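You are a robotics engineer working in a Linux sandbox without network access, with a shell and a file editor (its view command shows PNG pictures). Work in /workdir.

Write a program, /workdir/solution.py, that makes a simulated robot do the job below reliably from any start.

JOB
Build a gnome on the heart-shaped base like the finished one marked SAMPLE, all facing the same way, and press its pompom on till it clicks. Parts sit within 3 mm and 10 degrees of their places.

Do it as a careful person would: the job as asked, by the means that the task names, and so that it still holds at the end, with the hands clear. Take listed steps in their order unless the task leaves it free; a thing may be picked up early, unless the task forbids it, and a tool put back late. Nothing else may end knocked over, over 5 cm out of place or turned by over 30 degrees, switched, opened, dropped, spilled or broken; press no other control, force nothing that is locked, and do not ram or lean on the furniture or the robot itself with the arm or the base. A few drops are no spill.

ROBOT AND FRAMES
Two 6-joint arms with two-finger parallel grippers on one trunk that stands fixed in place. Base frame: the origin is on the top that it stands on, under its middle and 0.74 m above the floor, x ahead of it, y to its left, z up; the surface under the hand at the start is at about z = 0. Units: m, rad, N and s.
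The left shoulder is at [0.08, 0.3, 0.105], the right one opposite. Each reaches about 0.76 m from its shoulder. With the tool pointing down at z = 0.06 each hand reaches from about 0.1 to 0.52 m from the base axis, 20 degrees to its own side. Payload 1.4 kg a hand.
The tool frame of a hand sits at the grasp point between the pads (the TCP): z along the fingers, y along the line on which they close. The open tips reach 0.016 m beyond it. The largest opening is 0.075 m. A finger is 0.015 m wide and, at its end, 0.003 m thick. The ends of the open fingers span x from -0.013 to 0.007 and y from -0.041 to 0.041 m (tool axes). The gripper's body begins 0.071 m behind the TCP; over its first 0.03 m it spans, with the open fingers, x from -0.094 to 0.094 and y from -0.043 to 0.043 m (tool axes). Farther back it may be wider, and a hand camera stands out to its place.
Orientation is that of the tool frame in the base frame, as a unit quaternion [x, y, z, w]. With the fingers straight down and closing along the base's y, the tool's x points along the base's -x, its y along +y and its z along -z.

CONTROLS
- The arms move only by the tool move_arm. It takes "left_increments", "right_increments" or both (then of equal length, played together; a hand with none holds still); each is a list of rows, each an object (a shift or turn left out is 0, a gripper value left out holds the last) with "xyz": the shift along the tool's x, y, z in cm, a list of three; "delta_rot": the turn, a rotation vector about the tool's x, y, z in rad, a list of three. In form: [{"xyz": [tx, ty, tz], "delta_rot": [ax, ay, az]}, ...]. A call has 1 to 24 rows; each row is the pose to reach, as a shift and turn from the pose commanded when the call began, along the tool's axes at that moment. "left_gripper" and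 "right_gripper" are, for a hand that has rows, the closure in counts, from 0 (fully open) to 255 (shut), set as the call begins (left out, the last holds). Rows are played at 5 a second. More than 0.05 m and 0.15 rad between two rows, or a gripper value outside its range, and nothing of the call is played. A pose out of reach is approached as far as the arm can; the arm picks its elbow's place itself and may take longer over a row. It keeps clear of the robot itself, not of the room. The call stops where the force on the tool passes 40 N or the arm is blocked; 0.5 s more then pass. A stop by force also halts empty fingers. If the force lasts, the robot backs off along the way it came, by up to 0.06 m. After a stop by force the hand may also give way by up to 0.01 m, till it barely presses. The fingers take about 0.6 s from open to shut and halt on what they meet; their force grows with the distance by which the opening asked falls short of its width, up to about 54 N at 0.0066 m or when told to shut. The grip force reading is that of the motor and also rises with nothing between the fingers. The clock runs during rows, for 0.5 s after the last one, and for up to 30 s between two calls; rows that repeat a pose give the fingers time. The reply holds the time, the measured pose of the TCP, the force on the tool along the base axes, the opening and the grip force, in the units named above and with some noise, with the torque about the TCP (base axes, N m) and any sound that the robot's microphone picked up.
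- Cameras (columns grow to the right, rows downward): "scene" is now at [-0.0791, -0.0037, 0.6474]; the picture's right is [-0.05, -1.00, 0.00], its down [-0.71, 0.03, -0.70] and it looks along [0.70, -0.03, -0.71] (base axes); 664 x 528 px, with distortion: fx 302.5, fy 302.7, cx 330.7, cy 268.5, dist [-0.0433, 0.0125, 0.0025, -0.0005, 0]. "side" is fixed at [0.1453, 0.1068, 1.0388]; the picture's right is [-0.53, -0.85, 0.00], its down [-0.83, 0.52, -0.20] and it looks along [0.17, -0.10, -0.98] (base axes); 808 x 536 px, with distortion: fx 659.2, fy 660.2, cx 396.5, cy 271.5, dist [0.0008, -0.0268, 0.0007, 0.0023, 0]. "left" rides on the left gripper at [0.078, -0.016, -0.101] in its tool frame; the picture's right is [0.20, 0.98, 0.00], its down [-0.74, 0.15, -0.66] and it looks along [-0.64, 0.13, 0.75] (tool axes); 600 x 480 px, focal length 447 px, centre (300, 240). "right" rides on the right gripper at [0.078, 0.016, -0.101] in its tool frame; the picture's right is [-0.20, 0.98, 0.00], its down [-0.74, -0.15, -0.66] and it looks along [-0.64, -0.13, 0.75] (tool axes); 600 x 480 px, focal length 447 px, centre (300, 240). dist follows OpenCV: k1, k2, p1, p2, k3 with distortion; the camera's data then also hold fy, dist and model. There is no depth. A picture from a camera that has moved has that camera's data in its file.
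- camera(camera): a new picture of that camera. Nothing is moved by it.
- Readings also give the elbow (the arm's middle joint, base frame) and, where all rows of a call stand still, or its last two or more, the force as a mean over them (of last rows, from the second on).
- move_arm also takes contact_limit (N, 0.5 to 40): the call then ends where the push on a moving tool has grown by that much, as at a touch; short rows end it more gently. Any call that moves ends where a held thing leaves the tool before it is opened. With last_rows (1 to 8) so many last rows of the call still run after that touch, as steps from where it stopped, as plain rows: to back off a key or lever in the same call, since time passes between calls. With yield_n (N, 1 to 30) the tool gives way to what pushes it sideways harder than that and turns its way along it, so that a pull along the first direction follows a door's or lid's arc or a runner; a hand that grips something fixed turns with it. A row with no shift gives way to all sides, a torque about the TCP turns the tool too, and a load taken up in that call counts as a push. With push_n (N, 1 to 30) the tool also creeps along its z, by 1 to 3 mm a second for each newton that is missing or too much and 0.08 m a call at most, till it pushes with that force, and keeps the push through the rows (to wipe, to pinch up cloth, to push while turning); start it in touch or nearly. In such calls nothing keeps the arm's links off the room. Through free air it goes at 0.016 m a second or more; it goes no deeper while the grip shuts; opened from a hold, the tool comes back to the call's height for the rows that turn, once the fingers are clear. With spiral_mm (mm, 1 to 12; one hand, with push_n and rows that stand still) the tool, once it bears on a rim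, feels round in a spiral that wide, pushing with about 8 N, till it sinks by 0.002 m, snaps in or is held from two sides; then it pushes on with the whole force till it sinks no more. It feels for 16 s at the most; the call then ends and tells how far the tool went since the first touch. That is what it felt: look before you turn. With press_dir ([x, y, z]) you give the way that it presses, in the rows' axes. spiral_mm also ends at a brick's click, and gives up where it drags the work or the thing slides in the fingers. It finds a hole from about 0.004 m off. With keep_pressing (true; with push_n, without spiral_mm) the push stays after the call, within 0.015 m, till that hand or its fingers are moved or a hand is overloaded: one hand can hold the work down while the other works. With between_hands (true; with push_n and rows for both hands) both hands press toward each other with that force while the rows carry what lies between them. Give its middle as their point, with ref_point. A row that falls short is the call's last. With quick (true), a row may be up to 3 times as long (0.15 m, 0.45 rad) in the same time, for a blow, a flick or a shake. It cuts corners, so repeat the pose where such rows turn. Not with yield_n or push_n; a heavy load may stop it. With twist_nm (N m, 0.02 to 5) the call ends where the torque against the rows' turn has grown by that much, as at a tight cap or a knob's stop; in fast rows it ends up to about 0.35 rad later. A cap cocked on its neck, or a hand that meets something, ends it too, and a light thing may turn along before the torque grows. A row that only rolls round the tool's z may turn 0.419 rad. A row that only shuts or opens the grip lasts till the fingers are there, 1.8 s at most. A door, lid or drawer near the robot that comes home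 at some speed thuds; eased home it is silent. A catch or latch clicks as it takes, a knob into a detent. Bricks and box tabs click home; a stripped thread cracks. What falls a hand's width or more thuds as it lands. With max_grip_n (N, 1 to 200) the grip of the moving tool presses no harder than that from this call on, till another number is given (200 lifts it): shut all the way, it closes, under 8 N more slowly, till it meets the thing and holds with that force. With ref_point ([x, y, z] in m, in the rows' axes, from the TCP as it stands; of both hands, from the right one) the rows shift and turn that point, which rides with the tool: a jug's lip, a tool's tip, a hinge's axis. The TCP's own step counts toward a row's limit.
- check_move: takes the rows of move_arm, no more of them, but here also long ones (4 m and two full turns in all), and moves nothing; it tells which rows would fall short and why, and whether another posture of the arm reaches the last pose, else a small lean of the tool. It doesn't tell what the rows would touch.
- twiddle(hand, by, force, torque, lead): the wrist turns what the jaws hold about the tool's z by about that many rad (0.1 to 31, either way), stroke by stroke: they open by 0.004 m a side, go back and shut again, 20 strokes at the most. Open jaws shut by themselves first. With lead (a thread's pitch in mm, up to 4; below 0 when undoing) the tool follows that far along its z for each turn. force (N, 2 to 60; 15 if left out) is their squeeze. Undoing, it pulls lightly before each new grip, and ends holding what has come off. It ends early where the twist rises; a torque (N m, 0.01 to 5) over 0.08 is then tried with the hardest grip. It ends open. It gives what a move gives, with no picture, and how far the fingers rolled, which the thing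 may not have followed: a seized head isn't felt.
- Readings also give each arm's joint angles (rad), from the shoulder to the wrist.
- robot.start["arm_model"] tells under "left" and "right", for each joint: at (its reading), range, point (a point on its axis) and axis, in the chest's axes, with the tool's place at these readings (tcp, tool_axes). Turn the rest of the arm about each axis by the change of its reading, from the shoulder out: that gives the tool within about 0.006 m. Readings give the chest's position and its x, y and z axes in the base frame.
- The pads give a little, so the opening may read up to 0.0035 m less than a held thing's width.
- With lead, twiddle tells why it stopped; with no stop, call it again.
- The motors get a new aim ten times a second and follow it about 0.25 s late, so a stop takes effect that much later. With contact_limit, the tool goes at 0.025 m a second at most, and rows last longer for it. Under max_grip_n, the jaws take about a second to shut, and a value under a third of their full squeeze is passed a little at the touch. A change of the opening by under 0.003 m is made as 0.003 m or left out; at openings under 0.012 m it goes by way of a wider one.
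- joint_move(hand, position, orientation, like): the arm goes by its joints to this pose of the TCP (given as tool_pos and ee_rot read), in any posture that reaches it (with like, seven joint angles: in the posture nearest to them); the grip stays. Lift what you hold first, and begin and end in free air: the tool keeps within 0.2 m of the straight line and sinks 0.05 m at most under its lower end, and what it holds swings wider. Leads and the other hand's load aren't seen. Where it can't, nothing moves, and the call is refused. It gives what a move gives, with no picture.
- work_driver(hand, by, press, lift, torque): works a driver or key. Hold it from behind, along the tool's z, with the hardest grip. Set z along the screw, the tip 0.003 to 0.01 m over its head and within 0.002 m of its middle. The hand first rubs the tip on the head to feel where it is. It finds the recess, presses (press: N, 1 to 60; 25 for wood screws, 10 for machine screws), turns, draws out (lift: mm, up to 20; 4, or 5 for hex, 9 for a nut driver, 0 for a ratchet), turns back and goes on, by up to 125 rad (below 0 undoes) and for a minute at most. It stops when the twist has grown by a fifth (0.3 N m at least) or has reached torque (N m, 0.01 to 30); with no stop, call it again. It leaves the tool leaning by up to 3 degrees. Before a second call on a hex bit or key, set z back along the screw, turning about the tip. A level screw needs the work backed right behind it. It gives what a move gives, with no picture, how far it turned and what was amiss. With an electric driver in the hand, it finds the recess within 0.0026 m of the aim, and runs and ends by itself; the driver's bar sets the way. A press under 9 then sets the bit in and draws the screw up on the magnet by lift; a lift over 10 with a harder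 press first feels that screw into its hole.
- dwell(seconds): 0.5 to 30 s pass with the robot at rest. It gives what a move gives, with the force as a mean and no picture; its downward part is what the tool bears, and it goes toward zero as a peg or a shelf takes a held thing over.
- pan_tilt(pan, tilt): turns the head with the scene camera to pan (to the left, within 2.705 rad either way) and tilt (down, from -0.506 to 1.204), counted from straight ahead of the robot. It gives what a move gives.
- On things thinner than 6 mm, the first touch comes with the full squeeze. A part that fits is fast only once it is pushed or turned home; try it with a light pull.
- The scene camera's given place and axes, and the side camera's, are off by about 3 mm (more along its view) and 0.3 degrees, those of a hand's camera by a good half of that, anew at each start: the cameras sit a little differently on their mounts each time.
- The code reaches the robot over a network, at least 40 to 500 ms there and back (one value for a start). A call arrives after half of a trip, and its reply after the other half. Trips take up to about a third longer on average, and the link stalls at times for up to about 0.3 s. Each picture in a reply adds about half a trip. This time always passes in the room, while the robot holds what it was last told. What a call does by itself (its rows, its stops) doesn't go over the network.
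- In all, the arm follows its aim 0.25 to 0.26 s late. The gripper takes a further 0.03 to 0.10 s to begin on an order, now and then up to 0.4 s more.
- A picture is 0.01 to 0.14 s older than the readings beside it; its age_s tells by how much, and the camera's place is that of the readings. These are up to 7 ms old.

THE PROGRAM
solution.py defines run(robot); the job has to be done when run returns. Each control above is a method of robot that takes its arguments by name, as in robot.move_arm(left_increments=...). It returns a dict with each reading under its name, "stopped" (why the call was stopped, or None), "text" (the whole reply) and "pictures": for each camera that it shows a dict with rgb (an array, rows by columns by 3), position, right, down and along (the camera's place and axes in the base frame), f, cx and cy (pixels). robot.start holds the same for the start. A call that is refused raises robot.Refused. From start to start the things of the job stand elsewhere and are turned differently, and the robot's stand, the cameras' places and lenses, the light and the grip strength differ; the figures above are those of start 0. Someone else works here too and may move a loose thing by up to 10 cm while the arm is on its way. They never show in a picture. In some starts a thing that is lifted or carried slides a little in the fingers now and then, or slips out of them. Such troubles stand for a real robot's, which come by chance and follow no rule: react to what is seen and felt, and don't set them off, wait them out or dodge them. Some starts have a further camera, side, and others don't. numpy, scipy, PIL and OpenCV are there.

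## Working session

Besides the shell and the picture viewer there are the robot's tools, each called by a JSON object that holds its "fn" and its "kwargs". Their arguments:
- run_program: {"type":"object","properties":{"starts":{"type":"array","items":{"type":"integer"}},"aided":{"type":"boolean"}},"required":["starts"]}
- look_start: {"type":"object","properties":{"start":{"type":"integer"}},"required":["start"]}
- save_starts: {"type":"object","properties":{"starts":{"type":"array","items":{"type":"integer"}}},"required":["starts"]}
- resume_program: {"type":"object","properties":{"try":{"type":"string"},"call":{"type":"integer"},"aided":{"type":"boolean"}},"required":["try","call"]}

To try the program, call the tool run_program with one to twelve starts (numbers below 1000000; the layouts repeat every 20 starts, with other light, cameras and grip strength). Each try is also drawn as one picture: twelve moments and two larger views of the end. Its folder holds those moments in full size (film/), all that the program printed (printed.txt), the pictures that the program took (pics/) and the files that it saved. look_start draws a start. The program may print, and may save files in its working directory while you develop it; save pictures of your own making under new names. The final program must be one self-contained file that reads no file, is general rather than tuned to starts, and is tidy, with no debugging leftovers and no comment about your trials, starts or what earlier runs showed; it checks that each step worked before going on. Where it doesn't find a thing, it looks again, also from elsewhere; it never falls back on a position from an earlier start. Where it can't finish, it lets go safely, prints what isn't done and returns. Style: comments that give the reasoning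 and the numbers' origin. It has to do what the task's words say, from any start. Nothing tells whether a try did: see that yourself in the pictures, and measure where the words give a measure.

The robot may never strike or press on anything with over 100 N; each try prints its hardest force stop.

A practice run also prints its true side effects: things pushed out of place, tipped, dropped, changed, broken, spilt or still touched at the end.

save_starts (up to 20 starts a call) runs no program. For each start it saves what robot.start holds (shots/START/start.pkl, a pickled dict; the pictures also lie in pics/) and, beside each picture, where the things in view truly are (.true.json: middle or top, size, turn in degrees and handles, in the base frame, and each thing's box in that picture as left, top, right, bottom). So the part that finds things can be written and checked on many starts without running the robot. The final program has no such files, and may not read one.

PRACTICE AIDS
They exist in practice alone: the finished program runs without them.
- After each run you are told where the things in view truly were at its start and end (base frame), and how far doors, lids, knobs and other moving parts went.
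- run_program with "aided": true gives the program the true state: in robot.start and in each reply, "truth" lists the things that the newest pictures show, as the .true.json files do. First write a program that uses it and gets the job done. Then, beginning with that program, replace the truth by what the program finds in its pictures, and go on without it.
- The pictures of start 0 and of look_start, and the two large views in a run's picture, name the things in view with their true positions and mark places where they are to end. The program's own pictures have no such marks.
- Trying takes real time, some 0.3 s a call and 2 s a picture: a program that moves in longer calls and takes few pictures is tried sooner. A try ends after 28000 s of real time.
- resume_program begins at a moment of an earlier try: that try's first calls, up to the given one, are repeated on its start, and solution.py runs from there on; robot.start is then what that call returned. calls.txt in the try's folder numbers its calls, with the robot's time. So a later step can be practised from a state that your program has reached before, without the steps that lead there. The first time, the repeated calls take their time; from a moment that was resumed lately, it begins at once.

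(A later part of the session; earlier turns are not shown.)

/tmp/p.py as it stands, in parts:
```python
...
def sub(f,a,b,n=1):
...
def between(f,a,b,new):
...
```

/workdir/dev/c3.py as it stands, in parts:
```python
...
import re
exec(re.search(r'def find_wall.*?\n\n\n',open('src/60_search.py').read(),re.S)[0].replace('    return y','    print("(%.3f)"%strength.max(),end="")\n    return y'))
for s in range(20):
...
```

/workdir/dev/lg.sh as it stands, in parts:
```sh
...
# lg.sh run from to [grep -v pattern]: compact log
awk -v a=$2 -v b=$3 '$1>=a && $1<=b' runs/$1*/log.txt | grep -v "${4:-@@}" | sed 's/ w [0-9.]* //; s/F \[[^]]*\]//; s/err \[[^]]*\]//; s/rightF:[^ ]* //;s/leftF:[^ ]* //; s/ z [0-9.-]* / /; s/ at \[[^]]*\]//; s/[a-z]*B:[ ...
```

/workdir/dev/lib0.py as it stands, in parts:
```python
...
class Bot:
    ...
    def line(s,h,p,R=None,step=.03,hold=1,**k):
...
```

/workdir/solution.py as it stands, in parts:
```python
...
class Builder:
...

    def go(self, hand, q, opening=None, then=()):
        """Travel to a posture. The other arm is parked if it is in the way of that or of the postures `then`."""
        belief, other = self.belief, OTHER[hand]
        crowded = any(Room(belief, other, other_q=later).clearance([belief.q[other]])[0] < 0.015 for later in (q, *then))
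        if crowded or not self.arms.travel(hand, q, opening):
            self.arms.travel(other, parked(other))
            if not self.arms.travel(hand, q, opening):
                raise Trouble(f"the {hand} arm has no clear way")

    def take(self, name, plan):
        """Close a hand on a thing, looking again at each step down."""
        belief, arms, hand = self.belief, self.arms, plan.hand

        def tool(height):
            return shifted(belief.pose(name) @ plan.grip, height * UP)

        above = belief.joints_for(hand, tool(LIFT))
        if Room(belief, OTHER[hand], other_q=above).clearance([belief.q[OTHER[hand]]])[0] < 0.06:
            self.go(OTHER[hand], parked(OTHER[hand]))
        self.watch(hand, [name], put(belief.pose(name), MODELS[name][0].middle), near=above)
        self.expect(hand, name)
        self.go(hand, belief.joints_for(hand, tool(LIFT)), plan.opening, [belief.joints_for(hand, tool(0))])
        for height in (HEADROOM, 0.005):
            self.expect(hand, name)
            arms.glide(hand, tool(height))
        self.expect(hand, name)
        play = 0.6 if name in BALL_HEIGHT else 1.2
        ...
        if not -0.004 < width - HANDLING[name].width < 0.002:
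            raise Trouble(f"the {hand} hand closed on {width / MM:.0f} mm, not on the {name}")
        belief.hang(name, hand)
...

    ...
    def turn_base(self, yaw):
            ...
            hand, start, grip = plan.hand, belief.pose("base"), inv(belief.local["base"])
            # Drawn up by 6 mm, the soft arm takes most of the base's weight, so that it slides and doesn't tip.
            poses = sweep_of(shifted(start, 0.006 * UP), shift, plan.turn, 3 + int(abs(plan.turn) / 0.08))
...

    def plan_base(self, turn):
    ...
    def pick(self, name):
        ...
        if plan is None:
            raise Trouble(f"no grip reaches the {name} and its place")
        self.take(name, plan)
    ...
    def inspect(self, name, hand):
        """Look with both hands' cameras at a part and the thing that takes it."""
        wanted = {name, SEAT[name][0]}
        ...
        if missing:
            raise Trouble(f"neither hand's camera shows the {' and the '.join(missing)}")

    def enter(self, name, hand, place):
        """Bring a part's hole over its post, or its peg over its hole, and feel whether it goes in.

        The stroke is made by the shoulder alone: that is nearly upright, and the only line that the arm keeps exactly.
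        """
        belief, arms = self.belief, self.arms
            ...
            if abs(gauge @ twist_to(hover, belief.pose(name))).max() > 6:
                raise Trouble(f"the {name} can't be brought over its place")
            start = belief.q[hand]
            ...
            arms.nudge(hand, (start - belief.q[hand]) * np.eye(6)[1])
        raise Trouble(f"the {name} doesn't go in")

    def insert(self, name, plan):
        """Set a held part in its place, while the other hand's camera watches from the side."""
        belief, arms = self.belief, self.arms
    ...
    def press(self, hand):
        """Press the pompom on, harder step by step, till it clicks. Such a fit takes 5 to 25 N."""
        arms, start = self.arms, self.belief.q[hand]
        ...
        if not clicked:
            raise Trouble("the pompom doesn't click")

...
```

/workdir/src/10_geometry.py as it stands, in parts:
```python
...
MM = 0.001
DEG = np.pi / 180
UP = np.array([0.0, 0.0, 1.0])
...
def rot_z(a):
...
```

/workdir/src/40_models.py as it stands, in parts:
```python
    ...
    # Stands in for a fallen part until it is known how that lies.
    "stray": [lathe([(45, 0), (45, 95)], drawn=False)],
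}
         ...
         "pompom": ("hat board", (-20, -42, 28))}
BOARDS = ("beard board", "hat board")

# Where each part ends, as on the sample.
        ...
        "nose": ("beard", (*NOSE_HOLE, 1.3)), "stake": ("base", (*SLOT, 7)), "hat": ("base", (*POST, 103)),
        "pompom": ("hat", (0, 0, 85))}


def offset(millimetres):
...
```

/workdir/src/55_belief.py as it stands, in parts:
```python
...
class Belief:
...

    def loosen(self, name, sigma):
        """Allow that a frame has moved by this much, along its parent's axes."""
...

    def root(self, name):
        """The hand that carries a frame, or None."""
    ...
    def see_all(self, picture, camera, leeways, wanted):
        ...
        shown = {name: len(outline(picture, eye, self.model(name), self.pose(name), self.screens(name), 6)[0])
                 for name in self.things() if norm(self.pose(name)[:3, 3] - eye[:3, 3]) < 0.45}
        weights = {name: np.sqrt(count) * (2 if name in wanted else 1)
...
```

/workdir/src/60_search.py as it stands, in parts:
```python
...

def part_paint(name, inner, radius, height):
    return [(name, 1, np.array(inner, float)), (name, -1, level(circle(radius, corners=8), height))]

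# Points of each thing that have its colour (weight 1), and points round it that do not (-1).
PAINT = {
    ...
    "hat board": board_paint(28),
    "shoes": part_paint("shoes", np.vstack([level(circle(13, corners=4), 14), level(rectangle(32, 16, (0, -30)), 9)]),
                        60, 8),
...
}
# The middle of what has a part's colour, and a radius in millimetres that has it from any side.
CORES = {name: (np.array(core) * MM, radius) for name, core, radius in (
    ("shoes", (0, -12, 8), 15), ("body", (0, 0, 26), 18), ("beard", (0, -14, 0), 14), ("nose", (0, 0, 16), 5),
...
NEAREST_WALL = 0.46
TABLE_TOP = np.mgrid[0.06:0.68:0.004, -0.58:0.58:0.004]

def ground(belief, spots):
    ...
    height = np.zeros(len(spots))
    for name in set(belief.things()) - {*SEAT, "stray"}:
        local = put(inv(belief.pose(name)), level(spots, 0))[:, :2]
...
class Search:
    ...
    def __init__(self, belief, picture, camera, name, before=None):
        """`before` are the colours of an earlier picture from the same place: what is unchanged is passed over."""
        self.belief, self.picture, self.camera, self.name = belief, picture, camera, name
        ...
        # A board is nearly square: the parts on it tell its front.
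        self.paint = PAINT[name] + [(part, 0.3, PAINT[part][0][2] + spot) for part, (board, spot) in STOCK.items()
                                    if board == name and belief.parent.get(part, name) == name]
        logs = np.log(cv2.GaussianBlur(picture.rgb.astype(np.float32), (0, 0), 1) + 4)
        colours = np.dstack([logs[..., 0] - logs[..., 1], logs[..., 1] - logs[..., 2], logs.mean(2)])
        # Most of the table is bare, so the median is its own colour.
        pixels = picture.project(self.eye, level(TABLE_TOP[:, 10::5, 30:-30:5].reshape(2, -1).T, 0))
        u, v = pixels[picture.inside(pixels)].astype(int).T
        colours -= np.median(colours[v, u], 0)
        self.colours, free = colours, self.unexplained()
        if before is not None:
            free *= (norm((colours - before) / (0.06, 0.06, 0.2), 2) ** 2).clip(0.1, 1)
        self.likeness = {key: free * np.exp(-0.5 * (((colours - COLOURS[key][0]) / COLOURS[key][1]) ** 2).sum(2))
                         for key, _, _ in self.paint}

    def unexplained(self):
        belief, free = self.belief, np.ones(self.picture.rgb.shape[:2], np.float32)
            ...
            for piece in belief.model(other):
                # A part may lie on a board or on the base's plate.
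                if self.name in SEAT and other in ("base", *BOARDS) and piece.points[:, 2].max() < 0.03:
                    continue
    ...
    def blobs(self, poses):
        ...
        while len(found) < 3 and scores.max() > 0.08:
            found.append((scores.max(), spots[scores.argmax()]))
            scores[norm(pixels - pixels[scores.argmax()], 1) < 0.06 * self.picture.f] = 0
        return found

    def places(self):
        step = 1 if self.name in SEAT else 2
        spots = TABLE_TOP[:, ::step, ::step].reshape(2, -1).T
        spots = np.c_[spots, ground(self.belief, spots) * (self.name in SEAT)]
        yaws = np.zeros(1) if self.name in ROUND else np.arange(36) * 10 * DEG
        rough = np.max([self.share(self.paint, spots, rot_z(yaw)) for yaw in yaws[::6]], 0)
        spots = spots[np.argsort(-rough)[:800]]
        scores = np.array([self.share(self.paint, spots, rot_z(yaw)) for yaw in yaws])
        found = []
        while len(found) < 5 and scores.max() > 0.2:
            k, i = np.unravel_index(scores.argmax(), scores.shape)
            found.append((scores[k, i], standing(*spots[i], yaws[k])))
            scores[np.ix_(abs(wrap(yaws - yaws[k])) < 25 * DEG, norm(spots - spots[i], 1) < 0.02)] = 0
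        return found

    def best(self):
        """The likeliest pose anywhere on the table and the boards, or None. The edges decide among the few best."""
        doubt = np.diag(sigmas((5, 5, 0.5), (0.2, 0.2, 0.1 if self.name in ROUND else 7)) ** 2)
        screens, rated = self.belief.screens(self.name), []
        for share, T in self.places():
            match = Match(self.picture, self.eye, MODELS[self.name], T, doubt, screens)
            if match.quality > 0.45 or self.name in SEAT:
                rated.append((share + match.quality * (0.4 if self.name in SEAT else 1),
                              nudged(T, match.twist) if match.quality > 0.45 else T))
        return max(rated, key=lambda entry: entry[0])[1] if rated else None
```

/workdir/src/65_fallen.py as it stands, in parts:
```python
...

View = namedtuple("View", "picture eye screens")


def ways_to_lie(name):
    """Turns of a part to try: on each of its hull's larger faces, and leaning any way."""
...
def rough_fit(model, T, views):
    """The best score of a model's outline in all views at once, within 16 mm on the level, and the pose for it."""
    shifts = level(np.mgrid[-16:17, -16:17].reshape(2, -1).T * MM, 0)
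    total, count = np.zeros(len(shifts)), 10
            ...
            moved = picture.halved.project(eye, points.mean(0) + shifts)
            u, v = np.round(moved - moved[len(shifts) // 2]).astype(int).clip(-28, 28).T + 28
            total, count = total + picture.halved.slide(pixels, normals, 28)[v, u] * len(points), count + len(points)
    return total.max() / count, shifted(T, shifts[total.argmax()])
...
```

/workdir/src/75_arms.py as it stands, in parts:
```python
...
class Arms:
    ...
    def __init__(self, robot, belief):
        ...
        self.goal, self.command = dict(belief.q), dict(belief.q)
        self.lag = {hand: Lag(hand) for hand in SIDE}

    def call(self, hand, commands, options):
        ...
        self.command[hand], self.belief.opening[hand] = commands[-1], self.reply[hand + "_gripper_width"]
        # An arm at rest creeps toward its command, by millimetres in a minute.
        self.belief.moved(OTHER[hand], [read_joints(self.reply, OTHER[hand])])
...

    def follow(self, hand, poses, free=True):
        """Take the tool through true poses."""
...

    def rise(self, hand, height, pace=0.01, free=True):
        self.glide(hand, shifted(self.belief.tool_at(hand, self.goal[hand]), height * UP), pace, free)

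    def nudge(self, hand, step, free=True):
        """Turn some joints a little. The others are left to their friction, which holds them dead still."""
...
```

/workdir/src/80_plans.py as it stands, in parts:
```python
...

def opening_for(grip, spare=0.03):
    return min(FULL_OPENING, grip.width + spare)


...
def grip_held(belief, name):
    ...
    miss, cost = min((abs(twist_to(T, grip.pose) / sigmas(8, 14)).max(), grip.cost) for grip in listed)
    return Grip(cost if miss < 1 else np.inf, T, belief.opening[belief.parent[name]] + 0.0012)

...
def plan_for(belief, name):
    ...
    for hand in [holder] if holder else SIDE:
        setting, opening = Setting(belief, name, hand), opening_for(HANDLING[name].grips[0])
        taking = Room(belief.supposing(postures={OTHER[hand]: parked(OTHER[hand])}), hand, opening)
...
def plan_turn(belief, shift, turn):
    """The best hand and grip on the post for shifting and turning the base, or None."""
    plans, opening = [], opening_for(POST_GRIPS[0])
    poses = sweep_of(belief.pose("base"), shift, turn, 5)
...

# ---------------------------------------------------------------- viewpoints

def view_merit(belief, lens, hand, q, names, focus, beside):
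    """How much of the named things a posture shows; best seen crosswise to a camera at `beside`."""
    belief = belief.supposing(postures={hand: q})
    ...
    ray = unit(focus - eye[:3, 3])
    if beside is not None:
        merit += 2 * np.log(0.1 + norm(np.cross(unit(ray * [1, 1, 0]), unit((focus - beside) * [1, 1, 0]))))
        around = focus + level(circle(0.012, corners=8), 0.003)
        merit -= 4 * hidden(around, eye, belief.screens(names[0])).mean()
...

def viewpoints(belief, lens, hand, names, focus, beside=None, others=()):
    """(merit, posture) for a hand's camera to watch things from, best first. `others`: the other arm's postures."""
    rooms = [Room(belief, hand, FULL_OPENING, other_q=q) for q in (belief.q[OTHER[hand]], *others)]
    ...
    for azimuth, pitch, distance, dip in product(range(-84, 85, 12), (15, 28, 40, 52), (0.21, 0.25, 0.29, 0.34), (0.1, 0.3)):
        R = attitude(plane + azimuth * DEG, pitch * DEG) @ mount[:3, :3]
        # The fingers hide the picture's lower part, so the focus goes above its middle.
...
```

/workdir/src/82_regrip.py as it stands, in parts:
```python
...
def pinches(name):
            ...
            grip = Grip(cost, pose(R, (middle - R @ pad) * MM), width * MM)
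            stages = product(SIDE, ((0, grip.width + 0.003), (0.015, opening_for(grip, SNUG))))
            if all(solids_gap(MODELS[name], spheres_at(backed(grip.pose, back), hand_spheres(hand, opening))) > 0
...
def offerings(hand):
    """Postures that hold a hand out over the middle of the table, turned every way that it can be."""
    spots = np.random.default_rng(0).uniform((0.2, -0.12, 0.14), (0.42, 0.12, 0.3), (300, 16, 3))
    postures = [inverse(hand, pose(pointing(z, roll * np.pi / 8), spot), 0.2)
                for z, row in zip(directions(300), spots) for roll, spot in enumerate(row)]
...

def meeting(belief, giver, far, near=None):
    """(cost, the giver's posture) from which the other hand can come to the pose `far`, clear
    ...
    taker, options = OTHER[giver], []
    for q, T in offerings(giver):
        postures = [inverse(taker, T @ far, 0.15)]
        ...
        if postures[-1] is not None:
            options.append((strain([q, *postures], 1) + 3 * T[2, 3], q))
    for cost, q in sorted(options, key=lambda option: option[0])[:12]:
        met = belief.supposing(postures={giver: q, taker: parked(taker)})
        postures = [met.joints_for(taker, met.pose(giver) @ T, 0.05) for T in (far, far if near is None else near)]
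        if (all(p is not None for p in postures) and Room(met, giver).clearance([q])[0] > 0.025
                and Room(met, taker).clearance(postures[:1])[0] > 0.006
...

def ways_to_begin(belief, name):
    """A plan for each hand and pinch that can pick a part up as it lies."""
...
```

View /workdir/v/a.png

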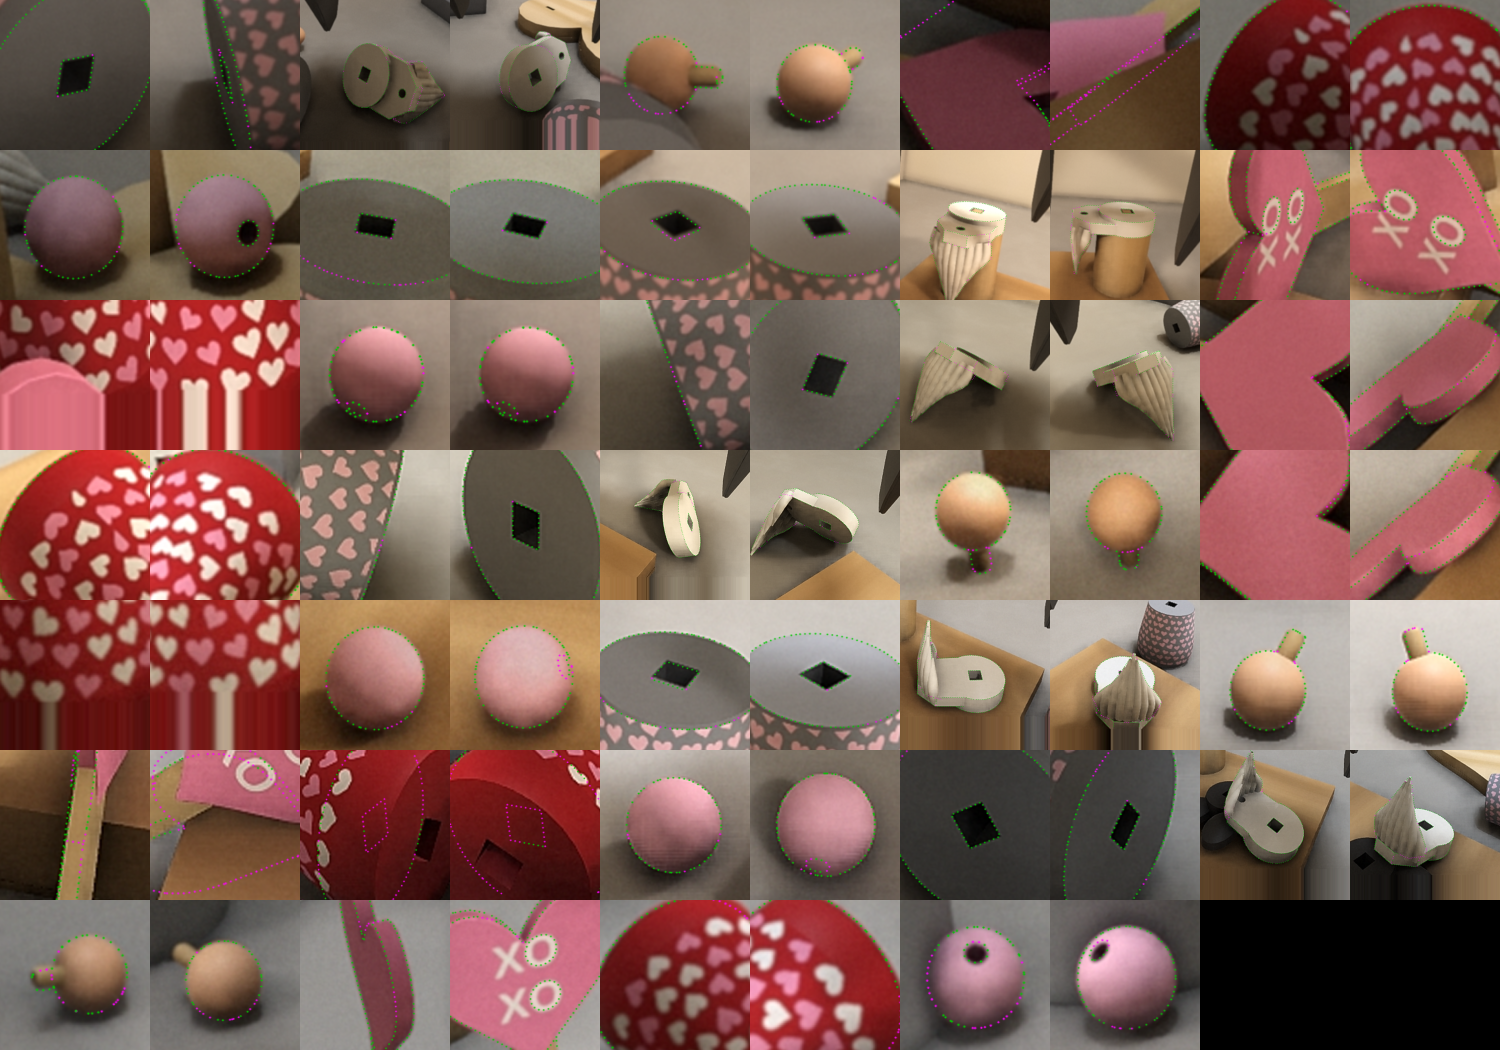

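```bash
cd /workdir && grep -h '!!' runs/02[6-9]*/log.txt runs/03*/log.txt | cut -c10-110 | sort | uniq -c; for r in 028_start14 028_start17 029_start25 029_start28; do grep -B9 -A3 'snap' runs/$r/log.txt | sed 's/ at \[[^]]*\]//; s/err \[[^]]*\]//; s/[a-z]*[BF]:[^ ]* //g; s/sample:[^ ]* //; s/(entry.*//' | cut -c1-150 | grep -v 'look l.*@@' | tail -11; echo; done; tail -3 runs/028_start14/calls.txt
```

```text
     29 !!  snap
     17 !!  thud
      1 !! stopped in row 16 (left hand): the held thing left the tool; the commanded pose is now the measure
      1 !! stopped in row 6 (left hand): the held thing left the tool; the commanded pose is now the measured
      1 !! stopped in row 9 (right hand): the held thing left the tool; the commanded pose is now the measure
293  458 look r  hat:0.79/91/5 pompom:0.84/49/0 beard:0.54/77/0 stake:0.79/48/1 nose:0.70/45/0  [pompom xy [0.0 1.1] z 5.9 
294  460   move l 1  F [1.7, -1.1, 2.2] w 23.8  [pompom xy [-0.1  0.3] z 2.9 
295  461   move l 1  F [1.6, -0.6, 0.6] w 23.8  [pompom xy [0.1 0.2] z 2.8 
296  461 look l  hat:0.69/70/1 pompom:0.81/91/0  [pompom xy [-0.5  0.4] z 2.6 
297  461 look r  hat:0.80/88/0 pompom:0.77/48/0 beard:0.53/77/0 stake:0.78/48/0 nose:0.60/45/0  [pompom xy [-0.5  0.4] z 2.6 
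298  464   move l .+++..  F [-0.3, -0.1, 4.1] w 23.8  [pompom xy [-0.5 -0.0] z -0.5 
299  465   move l .+++..  F [-2.4, 0.9, 4.5] w 23.8  [pompom xy [-0.4  0.5] z -1.3 
300  466 !!  snap
300  466   move l .+++..  F [-3.3, 1.5, 10.0] w 23.8  [pompom xy [-0.4  0.4] z -2.9 
301  468   move l ......  F [1.3, -1.5, -0.1] w 23.8  [pompom xy [-0.9  0.7] z -0.0 
302  469   move l ......  F [1.2, -0.9, 1.0] w 54.7 

412  578 look r  hat:0.81/74/2 pompom:0.87/80/0  [pompom xy [-0.7  1.3] z 4.5 
413  578 look l  hat:0.79/93/5 pompom:0.80/42/1 beard:0.51/76/0 nose:0.79/56/1  [pompom xy [-0.6  1.0] z 4.7 
414  580   move r 1  F [1.6, -0.2, 2.2] w 23.5  [pompom xy [-0.1  0.8] z 1.4 
415  580 look r  hat:0.77/74/1 pompom:0.92/80/0  [pompom xy [-0.3  0.9] z 1.3 
416  580 look l  hat:0.80/88/1 pompom:0.69/44/0 beard:0.48/77/0 nose:0.81/52/0  [pompom xy [-0.3  0.8] z 1.3 
417  582   move r .+++..  F [-2.0, -1.1, 3.2] w 23.5  [pompom xy [-0.7  0.4] z -0.4 
418  584   move r .+++..  F [-3.2, -2.6, 8.2] w 23.5  [pompom xy [-0.7  0.7] z -0.6 
419  585 !!  snap
419  585   move r .+++..  F [-3.4, -3.1, 9.0] w 23.5  [pompom xy [-0.8  0.8] z -2.1 
420  587   move r ......  F [0.8, -0.9, -1.3] w 23.5  [pompom xy [-1.5  0.8] z 0.6 
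421  588   move r ......  F [0.9, -0.6, 1.1] w 54.7 

289  524   move r .+....  F [-2.5, -1.0, 0.4] w 23.4  [pompom xy [0.0 1.3] z 6.4 
290  526   move r .+....  F [-3.1, -2.6, -1.5] w 23.4  [pompom xy [-0.5  2.7] z 0.8 
291  526 look r  hat:0.83/68/5 pompom:0.87/73/0  [pompom xy [-0.5  2.4] z 0.2 
292  526 look l  hat:0.88/100/3!0.2 pompom:0.80/42/1 beard:0.59/78/1 nose:0.56/68/1  [pompom xy [-0.3  0.6] z 0.8 
293  526 look r  hat:0.83/69/0 pompom:0.87/83/0  [pompom xy [-0.3  0.8] z 0.7 
294  526 look l  hat:0.85/86/1 pompom:0.76/44/0 beard:0.55/76/0 nose:0.57/67/1  [pompom xy [-0.3  0.5] z 0.8 
295  530   move r .+++..  F [-1.7, -1.9, 3.4] w 23.4  [pompom xy [-0.5  0.1] z -0.2 
296  532 !!  snap
296  532   move r .+++..  F [-1.6, -1.7, 8.6] w 23.4  [pompom xy [-1.0  0.2] z -1.5 
297  533   move r ......  F [-0.9, -0.7, -0.4] w 23.4  [pompom xy [-0.8  0.5] z 0.5 
298  535   move r ......  F [1.2, 0.8, 1.3] w 54.6 

283  492   move l .+....  F [-1.3, 1.5, -1.7] w 23.8  [pompom xy [0.6 1.1] z 3.9 
284  492 look l  hat:0.77/75/1 pompom:0.90/81/0  [pompom xy [0.6 1.0] z 3.8 
285  492 look r  hat:0.82/110/2 beard:0.63/88/0 pompom:0.83/44/0 stake:0.79/85/1 nose:0.77/49/0  [pompom xy [0.5 0.9] z 3.9 
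286  494   move l 1  F [2.7, -2.8, 2.9] w 23.8  [pompom xy [-0.6  0.7] z 1.8 
287  494 look l  hat:0.75/73/1 pompom:0.90/81/0  [pompom xy [-0.3  0.6] z 1.5 
288  494 look r  hat:0.84/107/0 beard:0.69/103/0 pompom:0.82/37/0 stake:0.81/85/1 nose:0.76/49/0  [pompom xy [-0.3  0.7] z 1.4 
289  497   move l .+++..  F [-1.2, 0.2, 5.2] w 23.8  [pompom xy [-0.0  0.9] z -0.5 
290  499 !!  snap
290  499   move l .+++..  F [-2.2, 0.8, 7.9] w 23.8  [pompom xy [-0.1  0.9] z -1.8 
291  501   move l ......  F [0.0, 0.0, -1.4] w 23.8  [pompom xy [-0.0  0.8] z -0.2 
292  502   move l ......  F [0.2, 0.8, -1.0] w 54.5 

306 477.0 s move_arm
307 482.6 s move_arm
308 483.9 s move_arm
```

```bash
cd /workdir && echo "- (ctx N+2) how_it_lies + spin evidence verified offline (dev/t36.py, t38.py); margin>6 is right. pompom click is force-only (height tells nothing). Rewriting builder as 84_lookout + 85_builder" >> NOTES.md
cat > src/84_lookout.py <<'E'
# ---------------------------------------------------------------- looking

# How far a thing may be off without notice: sliding in the fingers, standing free, or seated.
SLIDE = sigmas(3, 5)
NUDGE = sigmas((4, 4, 0.1), (0.05, 0.05, 4))
RATTLE = sigmas((0.4, 0.4, 4), (1, 1, 2))
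# Pan and tilt of the head. The first view holds the whole table; the others are for looking again.
HEAD_VIEWS = ((-0.08, 0.9), (-0.5, 0.95), (0.35, 0.95), (0, 1.15), (-0.1, 0.7))


class Lookout:
    """Keeps the belief true by the cameras, and finds what is not where it was."""

    def __init__(self, robot):
        self.robot, self.belief = robot, Belief(robot.start)
        self.arms = Arms(robot, self.belief)
        self.latest = {hand: Picture(robot.start["pictures"][hand]) for hand in SIDE}
        self.head_view, self.first_colours, self.acquainted = None, None, False
        # Parts that are in place, that have yet to be seen again, and that were not where they should be.
        self.seated, self.unsure, self.lost = set(), set(SEAT), set()

    def picture(self, camera):
        return Picture(self.robot.camera(camera=camera)["pictures"][camera])

    def leeway(self, name):
        if name in self.seated:
            return RATTLE
        return SLIDE if self.belief.parent[name] in SIDE or name in self.belief.fallen else NUDGE

    def look(self, hand, *wanted):
        """Learn from a hand's camera. Gives the things that it shows where they are now believed."""
        belief, camera = self.belief, hand + " camera"
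        picture = self.latest[hand] = self.picture(hand)
        if not belief.held(hand):
            belief.see(picture, camera, hand + " fingers")
        leeways = {name: self.leeway(name) for name in belief.things() if name != "stray"}
        seen = belief.see_all(picture, camera, leeways, wanted)
        self.unsure -= seen
        return seen

    def view(self, hand, name):
        return View(self.latest[hand], self.belief.pose(hand + " camera"), self.belief.screens(name))

    def expect(self, hand, name):
        if name not in self.look(hand, name):
            self.lost.add(name)
            raise Trouble(f"the {hand} camera doesn't show the {name} where it should be")

    def watch(self, hand, names, focus, besides=(), others=(), near=None):
        """Bring an empty hand's camera to a view of some things, if possible one close to the posture `near`."""
        belief = self.belief
        near, room = belief.q[hand] if near is None else near, Room(belief, hand)
        views = viewpoints(belief, self.latest[hand], hand, names, focus, besides, others)
        views.sort(key=lambda view: 3 * room.sweep(view[1], near) - view[0])
        return any(self.arms.travel(hand, q, FULL_OPENING) for _, q in views[:6])

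    def look_round(self, name, focus, count, besides=()):
        """Look at a thing from one new side after another. Yields the hand whose camera has just looked."""
        belief = self.belief
        hands = sorted((hand for hand in SIDE if not belief.held(hand)), key=lambda hand: norm(focus - arm_foot(hand)))
        for _ in range(count):
            hand = next((hand for hand in hands if self.watch(hand, [name], focus, besides)), None)
            if hand is None:
                return
            self.look(hand, name)
            besides = [*besides, belief.pose(hand + " camera")[:3, 3]]
            yield hand

    def head_pictures(self):
        """Pictures from the head in one view after another, with the arms out of the way."""
        for view in HEAD_VIEWS:
            for hand in SIDE:
                self.arms.park(hand)
            if view != self.head_view:
                self.robot.pan_tilt(pan=view[0], tilt=view[1])
            picture = self.picture("scene")
            if view != self.head_view:
                self.belief.place("scene camera", None, picture.told, sigmas(4, 0.35))
            self.head_view = view
            yield picture

    def locate(self, picture, name):
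        """Find a board, the base or the sample in the head's picture: where it was, or else anywhere."""
        belief = self.belief
        if name in belief.local and belief.see(picture, "scene camera", name, NUDGE):
            return True
        T = Search(belief, picture, "scene camera", name).best()
        if T is None:
            return False
        for part, (board, spot) in STOCK.items():
            if board == name and name not in belief.local:
                belief.place(part, board, offset(spot), sigmas((1, 1, 0.2), (0.1, 0.1, 1)))
        belief.sight(name, "scene camera", T, sigmas((3, 3, 0.2), (0.05, 0.05, 4)))
        belief.see(picture, "scene camera", name)
        return True

    def survey(self):
        belief, missing = self.belief, FIXTURES
        for picture in self.head_pictures():
            missing = [name for name in missing if not self.locate(picture, name)]
            if self.first_colours is None and "beard board" not in missing:
                belief.wall = find_wall(belief, picture)
                self.first_colours = {self.head_view: Search(belief, picture, "scene camera", "base").colours}
            if not missing:
                return
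        raise Trouble(f"the {' and the '.join(missing)} can't be found")

    def acquaint(self):
        """Show each hand's camera some large things, from which the errors of its arm are first learnt."""
        for hand, names in (("left", ["beard board", "body", "shoes"]), ("right", ["hat board", "hat", "pompom"]),
                            ("right", ["sample"])):
            if self.watch(hand, names, self.belief.pose(names[0])[:3, 3] + 0.03 * UP):
                self.expect(hand, names[0])
        self.acquainted = True

    def sits(self, name):
        """Whether a part is in its place. The job allows 3 mm and 10 degrees."""
        T, (core, _) = inv(seat_of(self.belief, name)) @ self.belief.pose(name), CORES[name]
        return (norm(put(T, core) - core) < 2.5 * MM and tilt_of(T) < (20 if name in BALL_HEIGHT else 8) * DEG
                and (name in ROUND or abs(yaw_of(T)) < 8 * DEG))

    def review(self):
        """Look at each part that is in doubt, from a second side if need be, and find those that are lost."""
        for name in SEAT:
            if name in self.unsure - self.lost:
                focus = put(self.belief.pose(name), CORES[name][0])
                if not any(name not in self.unsure for _ in self.look_round(name, focus, 2)):
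                    self.lost.add(name)
        for name in SEAT:
            if name in self.lost:
                self.find(name)

    def sightings(self, name, poses):
        """Lines of sight (from, to) along which something has a part's colour; the hands look behind things."""
        belief = self.belief
        for picture in self.head_pictures():
            search = Search(belief, picture, "scene camera", name, self.first_colours.get(self.head_view))
            yield from ((search.eye[:3, 3], spot) for spot in search.blobs(poses))
        for thing in FIXTURES:
            for hand in self.look_round(thing, belief.pose(thing)[:3, 3], 2):
                search = Search(belief, self.latest[hand], hand + " camera", name)
                yield from ((search.eye[:3, 3], spot) for spot in search.blobs(poses)[:1])

    def find(self, name):
        """Find a lost part, however it lies. It may also have dropped back into its stock, or into its place."""
        belief, tried = self.belief, []
        belief.remove(name)
        self.seated.discard(name)
        poses = [belief.pose(parent) @ offset(spot) for parent, spot in (STOCK[name], SEAT[name])
                 if parent in self.seated or parent in FIXTURES]
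        for origin, spot in self.sightings(name, poses):
            if all(norm(spot - other) > 0.02 for other in tried):
                tried.append(spot)
                if self.identify(name, origin, spot, poses):
                    self.lost.discard(name)
                    self.unsure.discard(name)
                    return
        raise Trouble(f"the {name} can't be found")

    def identify(self, name, origin, spot, poses):
        """Look closely at something seen along a line. If it is the part, learn how it lies."""
        belief, views = self.belief, []
        belief.place("stray", None, pose(p=spot - 0.012 * UP), np.zeros(6))
        for hand in self.look_round("stray", spot, 3, [origin]):
            views.append(self.view(hand, "stray"))
            if len(views) > 1:
                quality, fits = how_it_lies(belief, name, origin, spot, views, poses)
                # False fits reach 0.4. One that is only a little better needs the third view.
                if quality > (0.58 if len(views) == 2 else 0.47):
                    break
        else:
            return False
        belief.remove("stray")
        belief.place(name, hand + " camera", inv(views[-1].eye) @ fits[-1], sigmas(1, 2))
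        belief.hang(name, None)
        belief.fallen.add(name)
        if name in SPINS:
            belief.suspect(name)
            belief.spins[name] += sum(spin_evidence(name, T, view) for T, view in zip(fits, views))
            self.decide(name)
        return True

    def decide(self, name, margin=SURE):
        """Settle a part's spin if the evidence on it is clear."""
        spin, lead = likeliest_spin(name, self.belief.spins[name])
        if lead >= margin:
            self.belief.respin(name, spin)
        return lead >= margin

    def examine(self, name):
        """Show a held part to the other hand's camera, from side after side, till its spin is clear."""
        belief, holder = self.belief, self.belief.root(name)
        watcher = OTHER[holder]
        for count in range(6):
            posture, tool = showing(belief, self.latest[watcher], name)
            if posture is None:
                break
            self.arms.meet(holder, posture, tool, FULL_OPENING)
            # The holder's own camera has always the same view.
            for hand in (watcher,) if count else (holder, watcher):
                if name in self.look(hand, name):
                    belief.spins[name] += spin_evidence(name, belief.pose(name), self.view(hand, name))
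            if self.decide(name):
                break
        # What never shows lies under a finger; the likeliest spin then says so.
        if name in belief.spins:
            self.decide(name, 0)
        self.look(watcher, name)
        self.arms.park(watcher)


E
cat > src/85_builder.py <<'E'
# ---------------------------------------------------------------- the job

GRIP_FORCE = 40


class Builder(Lookout):
    """Sets the parts in their order. After trouble it withdraws, looks everything over and goes on from there."""

    def __init__(self, robot):
        super().__init__(robot)
        # For a hand that is closing in on something or passing it on, the shift that takes it clear.
        self.ways_out = {}

    def grasp(self, name, plan, stages):
        """Close a hand on a thing, looking again at each stage of the way in."""
        belief, arms, hand = self.belief, self.arms, plan.hand
        self.ways_out[hand] = belief.pose(name)[:3, :3] @ plan.away * LIFT
        for back in stages:
            self.expect(hand, name)
            arms.glide(hand, tool_for(belief, name, plan, back))
        self.expect(hand, name)
        target, gauge = tool_for(belief, name, plan), np.diag(1 / sigmas(np.clip(plan.grip.width / 0.035, 0.6, 1.2), 1.5))
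        arms.settle(hand, hand, target, gauge)
        if norm(twist_to(target, belief.pose(hand))[:3]) > 0.005:
            raise Trouble(f"the {hand} hand can't be brought to the {name}")
        width = arms.shut(hand, GRIP_FORCE)
        if abs(width - plan.grip.width) > min(0.004, 0.6 * plan.grip.width):
            self.lost.add(name)
            raise Trouble(f"the {hand} hand closed on {width / MM:.0f} mm, not on the {name}")
        del self.ways_out[hand]
        belief.hang(name, hand)
        belief.loosen(name, sigmas((0.4, 0.8, 0.4), 1))

    def take(self, name, plan):
        """Take hold of a thing where it stands or lies."""
        belief, arms, hand = self.belief, self.arms, plan.hand

        def posture(back):
            return belief.joints_for(hand, tool_for(belief, name, plan, back))

        if Room(belief, OTHER[hand], other_q=posture(LIFT)).clearance([belief.q[OTHER[hand]]])[0] < 0.06:
            arms.park(OTHER[hand])
        if self.watch(hand, [name], put(belief.pose(name), MODELS[name][0].middle), near=posture(LIFT)):
            self.expect(hand, name)
        arms.go(hand, posture(LIFT), plan.opening, [posture(0)])
        self.grasp(name, plan, (HEADROOM, 0.005))

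    def release(self, name, hand, parent):
        self.belief.hang(name, parent)
        self.arms.open(hand, opening_for(self.belief.width(hand)))
        self.arms.rise(hand, 0.03)

    def turn_base(self, yaw):
        """Turn the base by its post, sliding it on the table, as far toward a yaw as there is room for."""
        belief, arms = self.belief, self.arms
        for _ in range(5):
            turn = wrap(yaw - yaw_of(belief.pose("base")))
            plan, shift = plan_base(belief, turn) if abs(turn) > 3 * DEG else (None, None)
            if plan is None:
                return
            self.take("base", plan)
            hand, start, grip = plan.hand, belief.pose("base"), inv(belief.local["base"])
            # Drawn up by 6 mm, the soft arm takes most of the base's weight, so that it slides and doesn't tip.
            poses = sweep_of(shifted(start, 0.006 * UP), shift, plan.turn, 3 + int(abs(plan.turn) / 0.08))
            arms.follow(hand, [T @ grip for T in [poses[0], *poses]], free=False)
            self.look(hand, "base")
            level_pose = standing(*belief.pose("base")[:2, 3], -MM, yaw_of(start) + plan.turn)
            arms.glide(hand, level_pose @ inv(belief.local["base"]), 0.003, free=False)
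            self.release("base", hand, None)
            belief.stand("base", 0, sigmas((1.5, 1.5, 0.2), (0.05, 0.05, 1)))
            self.expect(hand, "base")

    def pick(self, name, plan):
        belief = self.belief
        self.take(name, plan)
        # A part that is stuck on its way down has to come right off again.
        miss = twist_to(belief.pose(name), seat_of(belief, name))
        stuck = HANDLING[name].entry + HEADROOM - miss[2] if norm(miss[:2]) < 0.008 else 0
        self.arms.rise(plan.hand, max(LIFT, stuck))
        self.expect(plan.hand, name)

    def hand_over(self, name, plan):
        belief, arms, giver = self.belief, self.arms, OTHER[plan.hand]
        arms.meet(giver, plan.meeting, inv(belief.pose(giver)) @ tool_for(belief, name, plan, RUN_IN), plan.opening)
        self.expect(giver, name)
        self.ways_out[giver] = np.zeros(3)
        self.grasp(name, plan, (LIFT, HEADROOM, 0.008))
        self.ways_out[plan.hand], self.ways_out[giver] = np.zeros(3), -RUN_IN * belief.pose(giver)[:3, 2]
        arms.open(giver, opening_for(belief.width(giver), SNUG))
        arms.shift(giver, self.ways_out[giver])
        self.ways_out.clear()
        self.expect(plan.hand, name)
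        arms.park(giver)

    def fetch(self, name):
        """Get a part into a hand by a grip that can set it, and give the plan for that."""
        belief = self.belief
        for _ in range(7):
            holder, plan = belief.root(name), plan_for(belief, name)
            # These two have their holes underneath, out of sight, so after a fall those are looked at last thing.
            if holder and plan and name in belief.fallen & {"hat", "pompom"}:
                belief.suspect(name)
            if holder and name in belief.spins:
                self.examine(name)
                plan = plan_for(belief, name)
            if holder and plan:
                return plan
            plan = plan or plan_regrip(belief, name)
            if plan is None:
                break
            if holder:
                self.hand_over(name, plan)
            else:
                self.pick(name, plan)
        # It is laid down if it is held, and found anew.
        self.lost.add(name)
        raise Trouble(f"no grip reaches the {name} and its place")

    def inspect(self, name, hand):
        """Look with both hands' cameras at a part and the thing that takes it."""
        wanted = {name, SEAT[name][0]}
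        missing = wanted - self.look(hand, *wanted) - self.look(OTHER[hand], *wanted)
        if missing:
            self.lost |= missing & {name}
            raise Trouble(f"neither hand's camera shows the {' and the '.join(missing)}")

    def enter(self, name, hand, place):
        """Bring a part's hole over its post, or its peg over its hole, and feel whether it goes in.

        The stroke is made by the shoulder alone: that is nearly upright, and the only line that the arm keeps exactly.
        """
        belief, arms = self.belief, self.arms
        entry, play, _ = HANDLING[name]

        def sunk():
            return twist_to(place(entry), belief.pose(name))[2]

        # After a failure it is tried round about, in case the pictures mislead a little.
        for aside in np.vstack([[0, 0], [0, 0], circle(0.6, corners=6)[[0, 3, 1, 4, 2, 5]], circle(1.2, corners=6)]):
            for again in range(5):
                stroke = belief.joint_effects(hand, name)[:, 1]
                gauge = np.diag(1 / np.r_[0.5 * np.array(play), sigmas(2, 1.3)[2:]]) @ both(place(0)[:3, :3].T)
                gauge[:2, 2] -= gauge[:2, :2] @ stroke[:2] / stroke[2]
                hover = nudged(place(entry) @ pose(p=[*(aside * play), 0]), stroke / stroke[2] * 0.004)
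                if again and abs(gauge @ twist_to(hover, belief.pose(name))).max() < 1.3:
                    break
                arms.settle(hand, name, hover, gauge)
                self.inspect(name, hand)
            if abs(gauge @ twist_to(hover, belief.pose(name))).max() > 6:
                raise Trouble(f"the {name} can't be brought over its place")
            start = belief.q[hand]
            # Where it lands on the rim instead, the millimetres too many press with some 0.6 N each.
            for depth in (0.0055, 0.009):
                if sunk() < 0.003:
                    arms.nudge(hand, (sunk() - depth) / stroke[2] * np.eye(6)[1], free=False)
            belief.loosen("base", sigmas((0.2, 0.2, 0), (0, 0, 0.2)))
            belief.loosen(name, sigmas(0.1, 0.2))
            self.inspect(name, hand)
            if sunk() > 0.002:
                return
            arms.nudge(hand, (start - belief.q[hand]) * np.eye(6)[1])
        if name in ROUND:
            belief.suspect(name)
        raise Trouble(f"the {name} doesn't go in")

    def insert(self, name, plan):
        """Set a held part in its place, while the other hand's camera watches from the side."""
        belief, arms, hand, entry = self.belief, self.arms, plan.hand, HANDLING[name].entry

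        def place(height):
            return shifted(seat_of(belief, name, plan.turn), height * UP)

        def tool(height):
            return place(height) @ inv(belief.local[name])

        def miss(height):
            return twist_to(belief.pose(name), place(height))

        low, arms.clicked = belief.joints_for(hand, tool(0)), False
        arms.go(hand, belief.joints_for(hand, tool(entry + HEADROOM)), then=[low])
        hovering = belief.supposing(postures={hand: belief.joints_for(hand, tool(entry))})
        self.watch(OTHER[hand], [name, SEAT[name][0]], place(entry)[:3, 3], [hovering.pose(hand + " camera")[:3, 3]], [low])
        self.inspect(name, hand)
        arms.glide(hand, tool(entry + 0.007), 0.006)
        self.inspect(name, hand)
        self.enter(name, hand, place)
        drop = lowest_release(Room(belief, hand, touching=[name], loaded=False), tool(0), entry) or 0
        while miss(drop)[2] > 0.002:
            before = miss(drop)[2]
            arms.glide(hand, tool(drop + max(0, before - 0.025)), 0.006, free=before > 0.025)
            if before - miss(drop)[2] < min(0.5 * before, 0.008):
                break
        belief.loosen("base", sigmas((1, 1, 0), (0, 0, 1)))
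        self.inspect(name, hand)
        if name == "pompom":
            self.press(hand)
        self.release(name, hand, "base")
        belief.place(name, "base", inv(belief.pose("base")) @ place(0), sigmas((0.3, 0.3, 0.2), (0.3, 0.3, 2)))
        belief.loosen("base", sigmas((1, 1, 0), (0, 0, 1)))
        self.seated.add(name)
        self.inspect(name, hand)
        if name != "pompom" and not self.sits(name):
            self.seated.remove(name)
            raise Trouble(f"the {name} hasn't gone home")

    def press(self, hand):
        """Press the pompom on, harder step by step, till it clicks. Such a fit takes 5 to 25 N."""
        arms, start = self.arms, self.belief.q[hand]
        for force in range(4, 36, 3):
            if not arms.clicked:
                arms.bear(hand, "pompom", start, force)
        arms.bear(hand, "pompom", start, 0)
        if not arms.clicked:
            raise Trouble("the pompom doesn't click")

    def lay_down(self, hand):
        """Let go of a part just over a free spot of the table."""
        name, T = self.belief.held(hand), free_spot(self.belief, hand)
        self.arms.go(hand, self.belief.joints_for(hand, shifted(T, LIFT * UP)))
        self.arms.glide(hand, T, free=False)
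        self.release(name, hand, None)
        self.lost.add(name)

    def withdraw(self):
        """After trouble: keep a part that is still held, let go of all else, and go back out and up."""
        belief, arms, passing = self.belief, self.arms, len(self.ways_out) > 1
        for hand in SIDE:
            name = belief.held(hand)
            if name == "base":
                belief.hang(name, None)
                belief.stand(name, 0, NUDGE)
            elif name == "pompom" and arms.clicked:
                belief.hang(name, "base")
                self.seated.add(name)
            elif name and arms.shut(hand, GRIP_FORCE) < 0.002:
                # It may have upset other parts in its fall.
                belief.remove(name)
                self.lost.add(name)
                self.unsure |= set(SEAT) - (self.seated - UNTHREADED)
            if not belief.held(hand) and belief.opening[hand] < 0.07:
                arms.open(hand, opening_for(belief.width(hand), SNUG))
            if hand in self.ways_out:
                arms.shift(hand, self.ways_out.pop(hand))
            T = belief.pose(hand)
            heights = [z for z in np.arange(0.01, 0.24 - T[2, 3], 0.01) if column(belief, hand, T, [z])]
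            if heights and not passing and not arms.is_parked(hand):
                arms.rise(hand, heights[-1], 0.015)

    def work(self):
        """Go on with the job from wherever it stands."""
        belief = self.belief
        self.withdraw()
        self.survey()
        if not self.acquainted:
            self.acquaint()
        # The survey has found the fixtures anew, and a pompom that has clicked is fast.
        self.lost -= {*FIXTURES, *self.seated & {"pompom"}}
        for hand in SIDE:
            if belief.held(hand) in self.lost:
                self.lay_down(hand)
        self.review()
        for name in SEAT:
            if name not in self.seated and name != "pompom" and not belief.root(name) and self.sits(name):
                belief.hang(name, "base")
                self.seated.add(name)
            if name not in self.seated:
                if "hat" not in self.seated:
                    self.turn_base(best_yaw(belief, name))
                self.insert(name, self.fetch(name))
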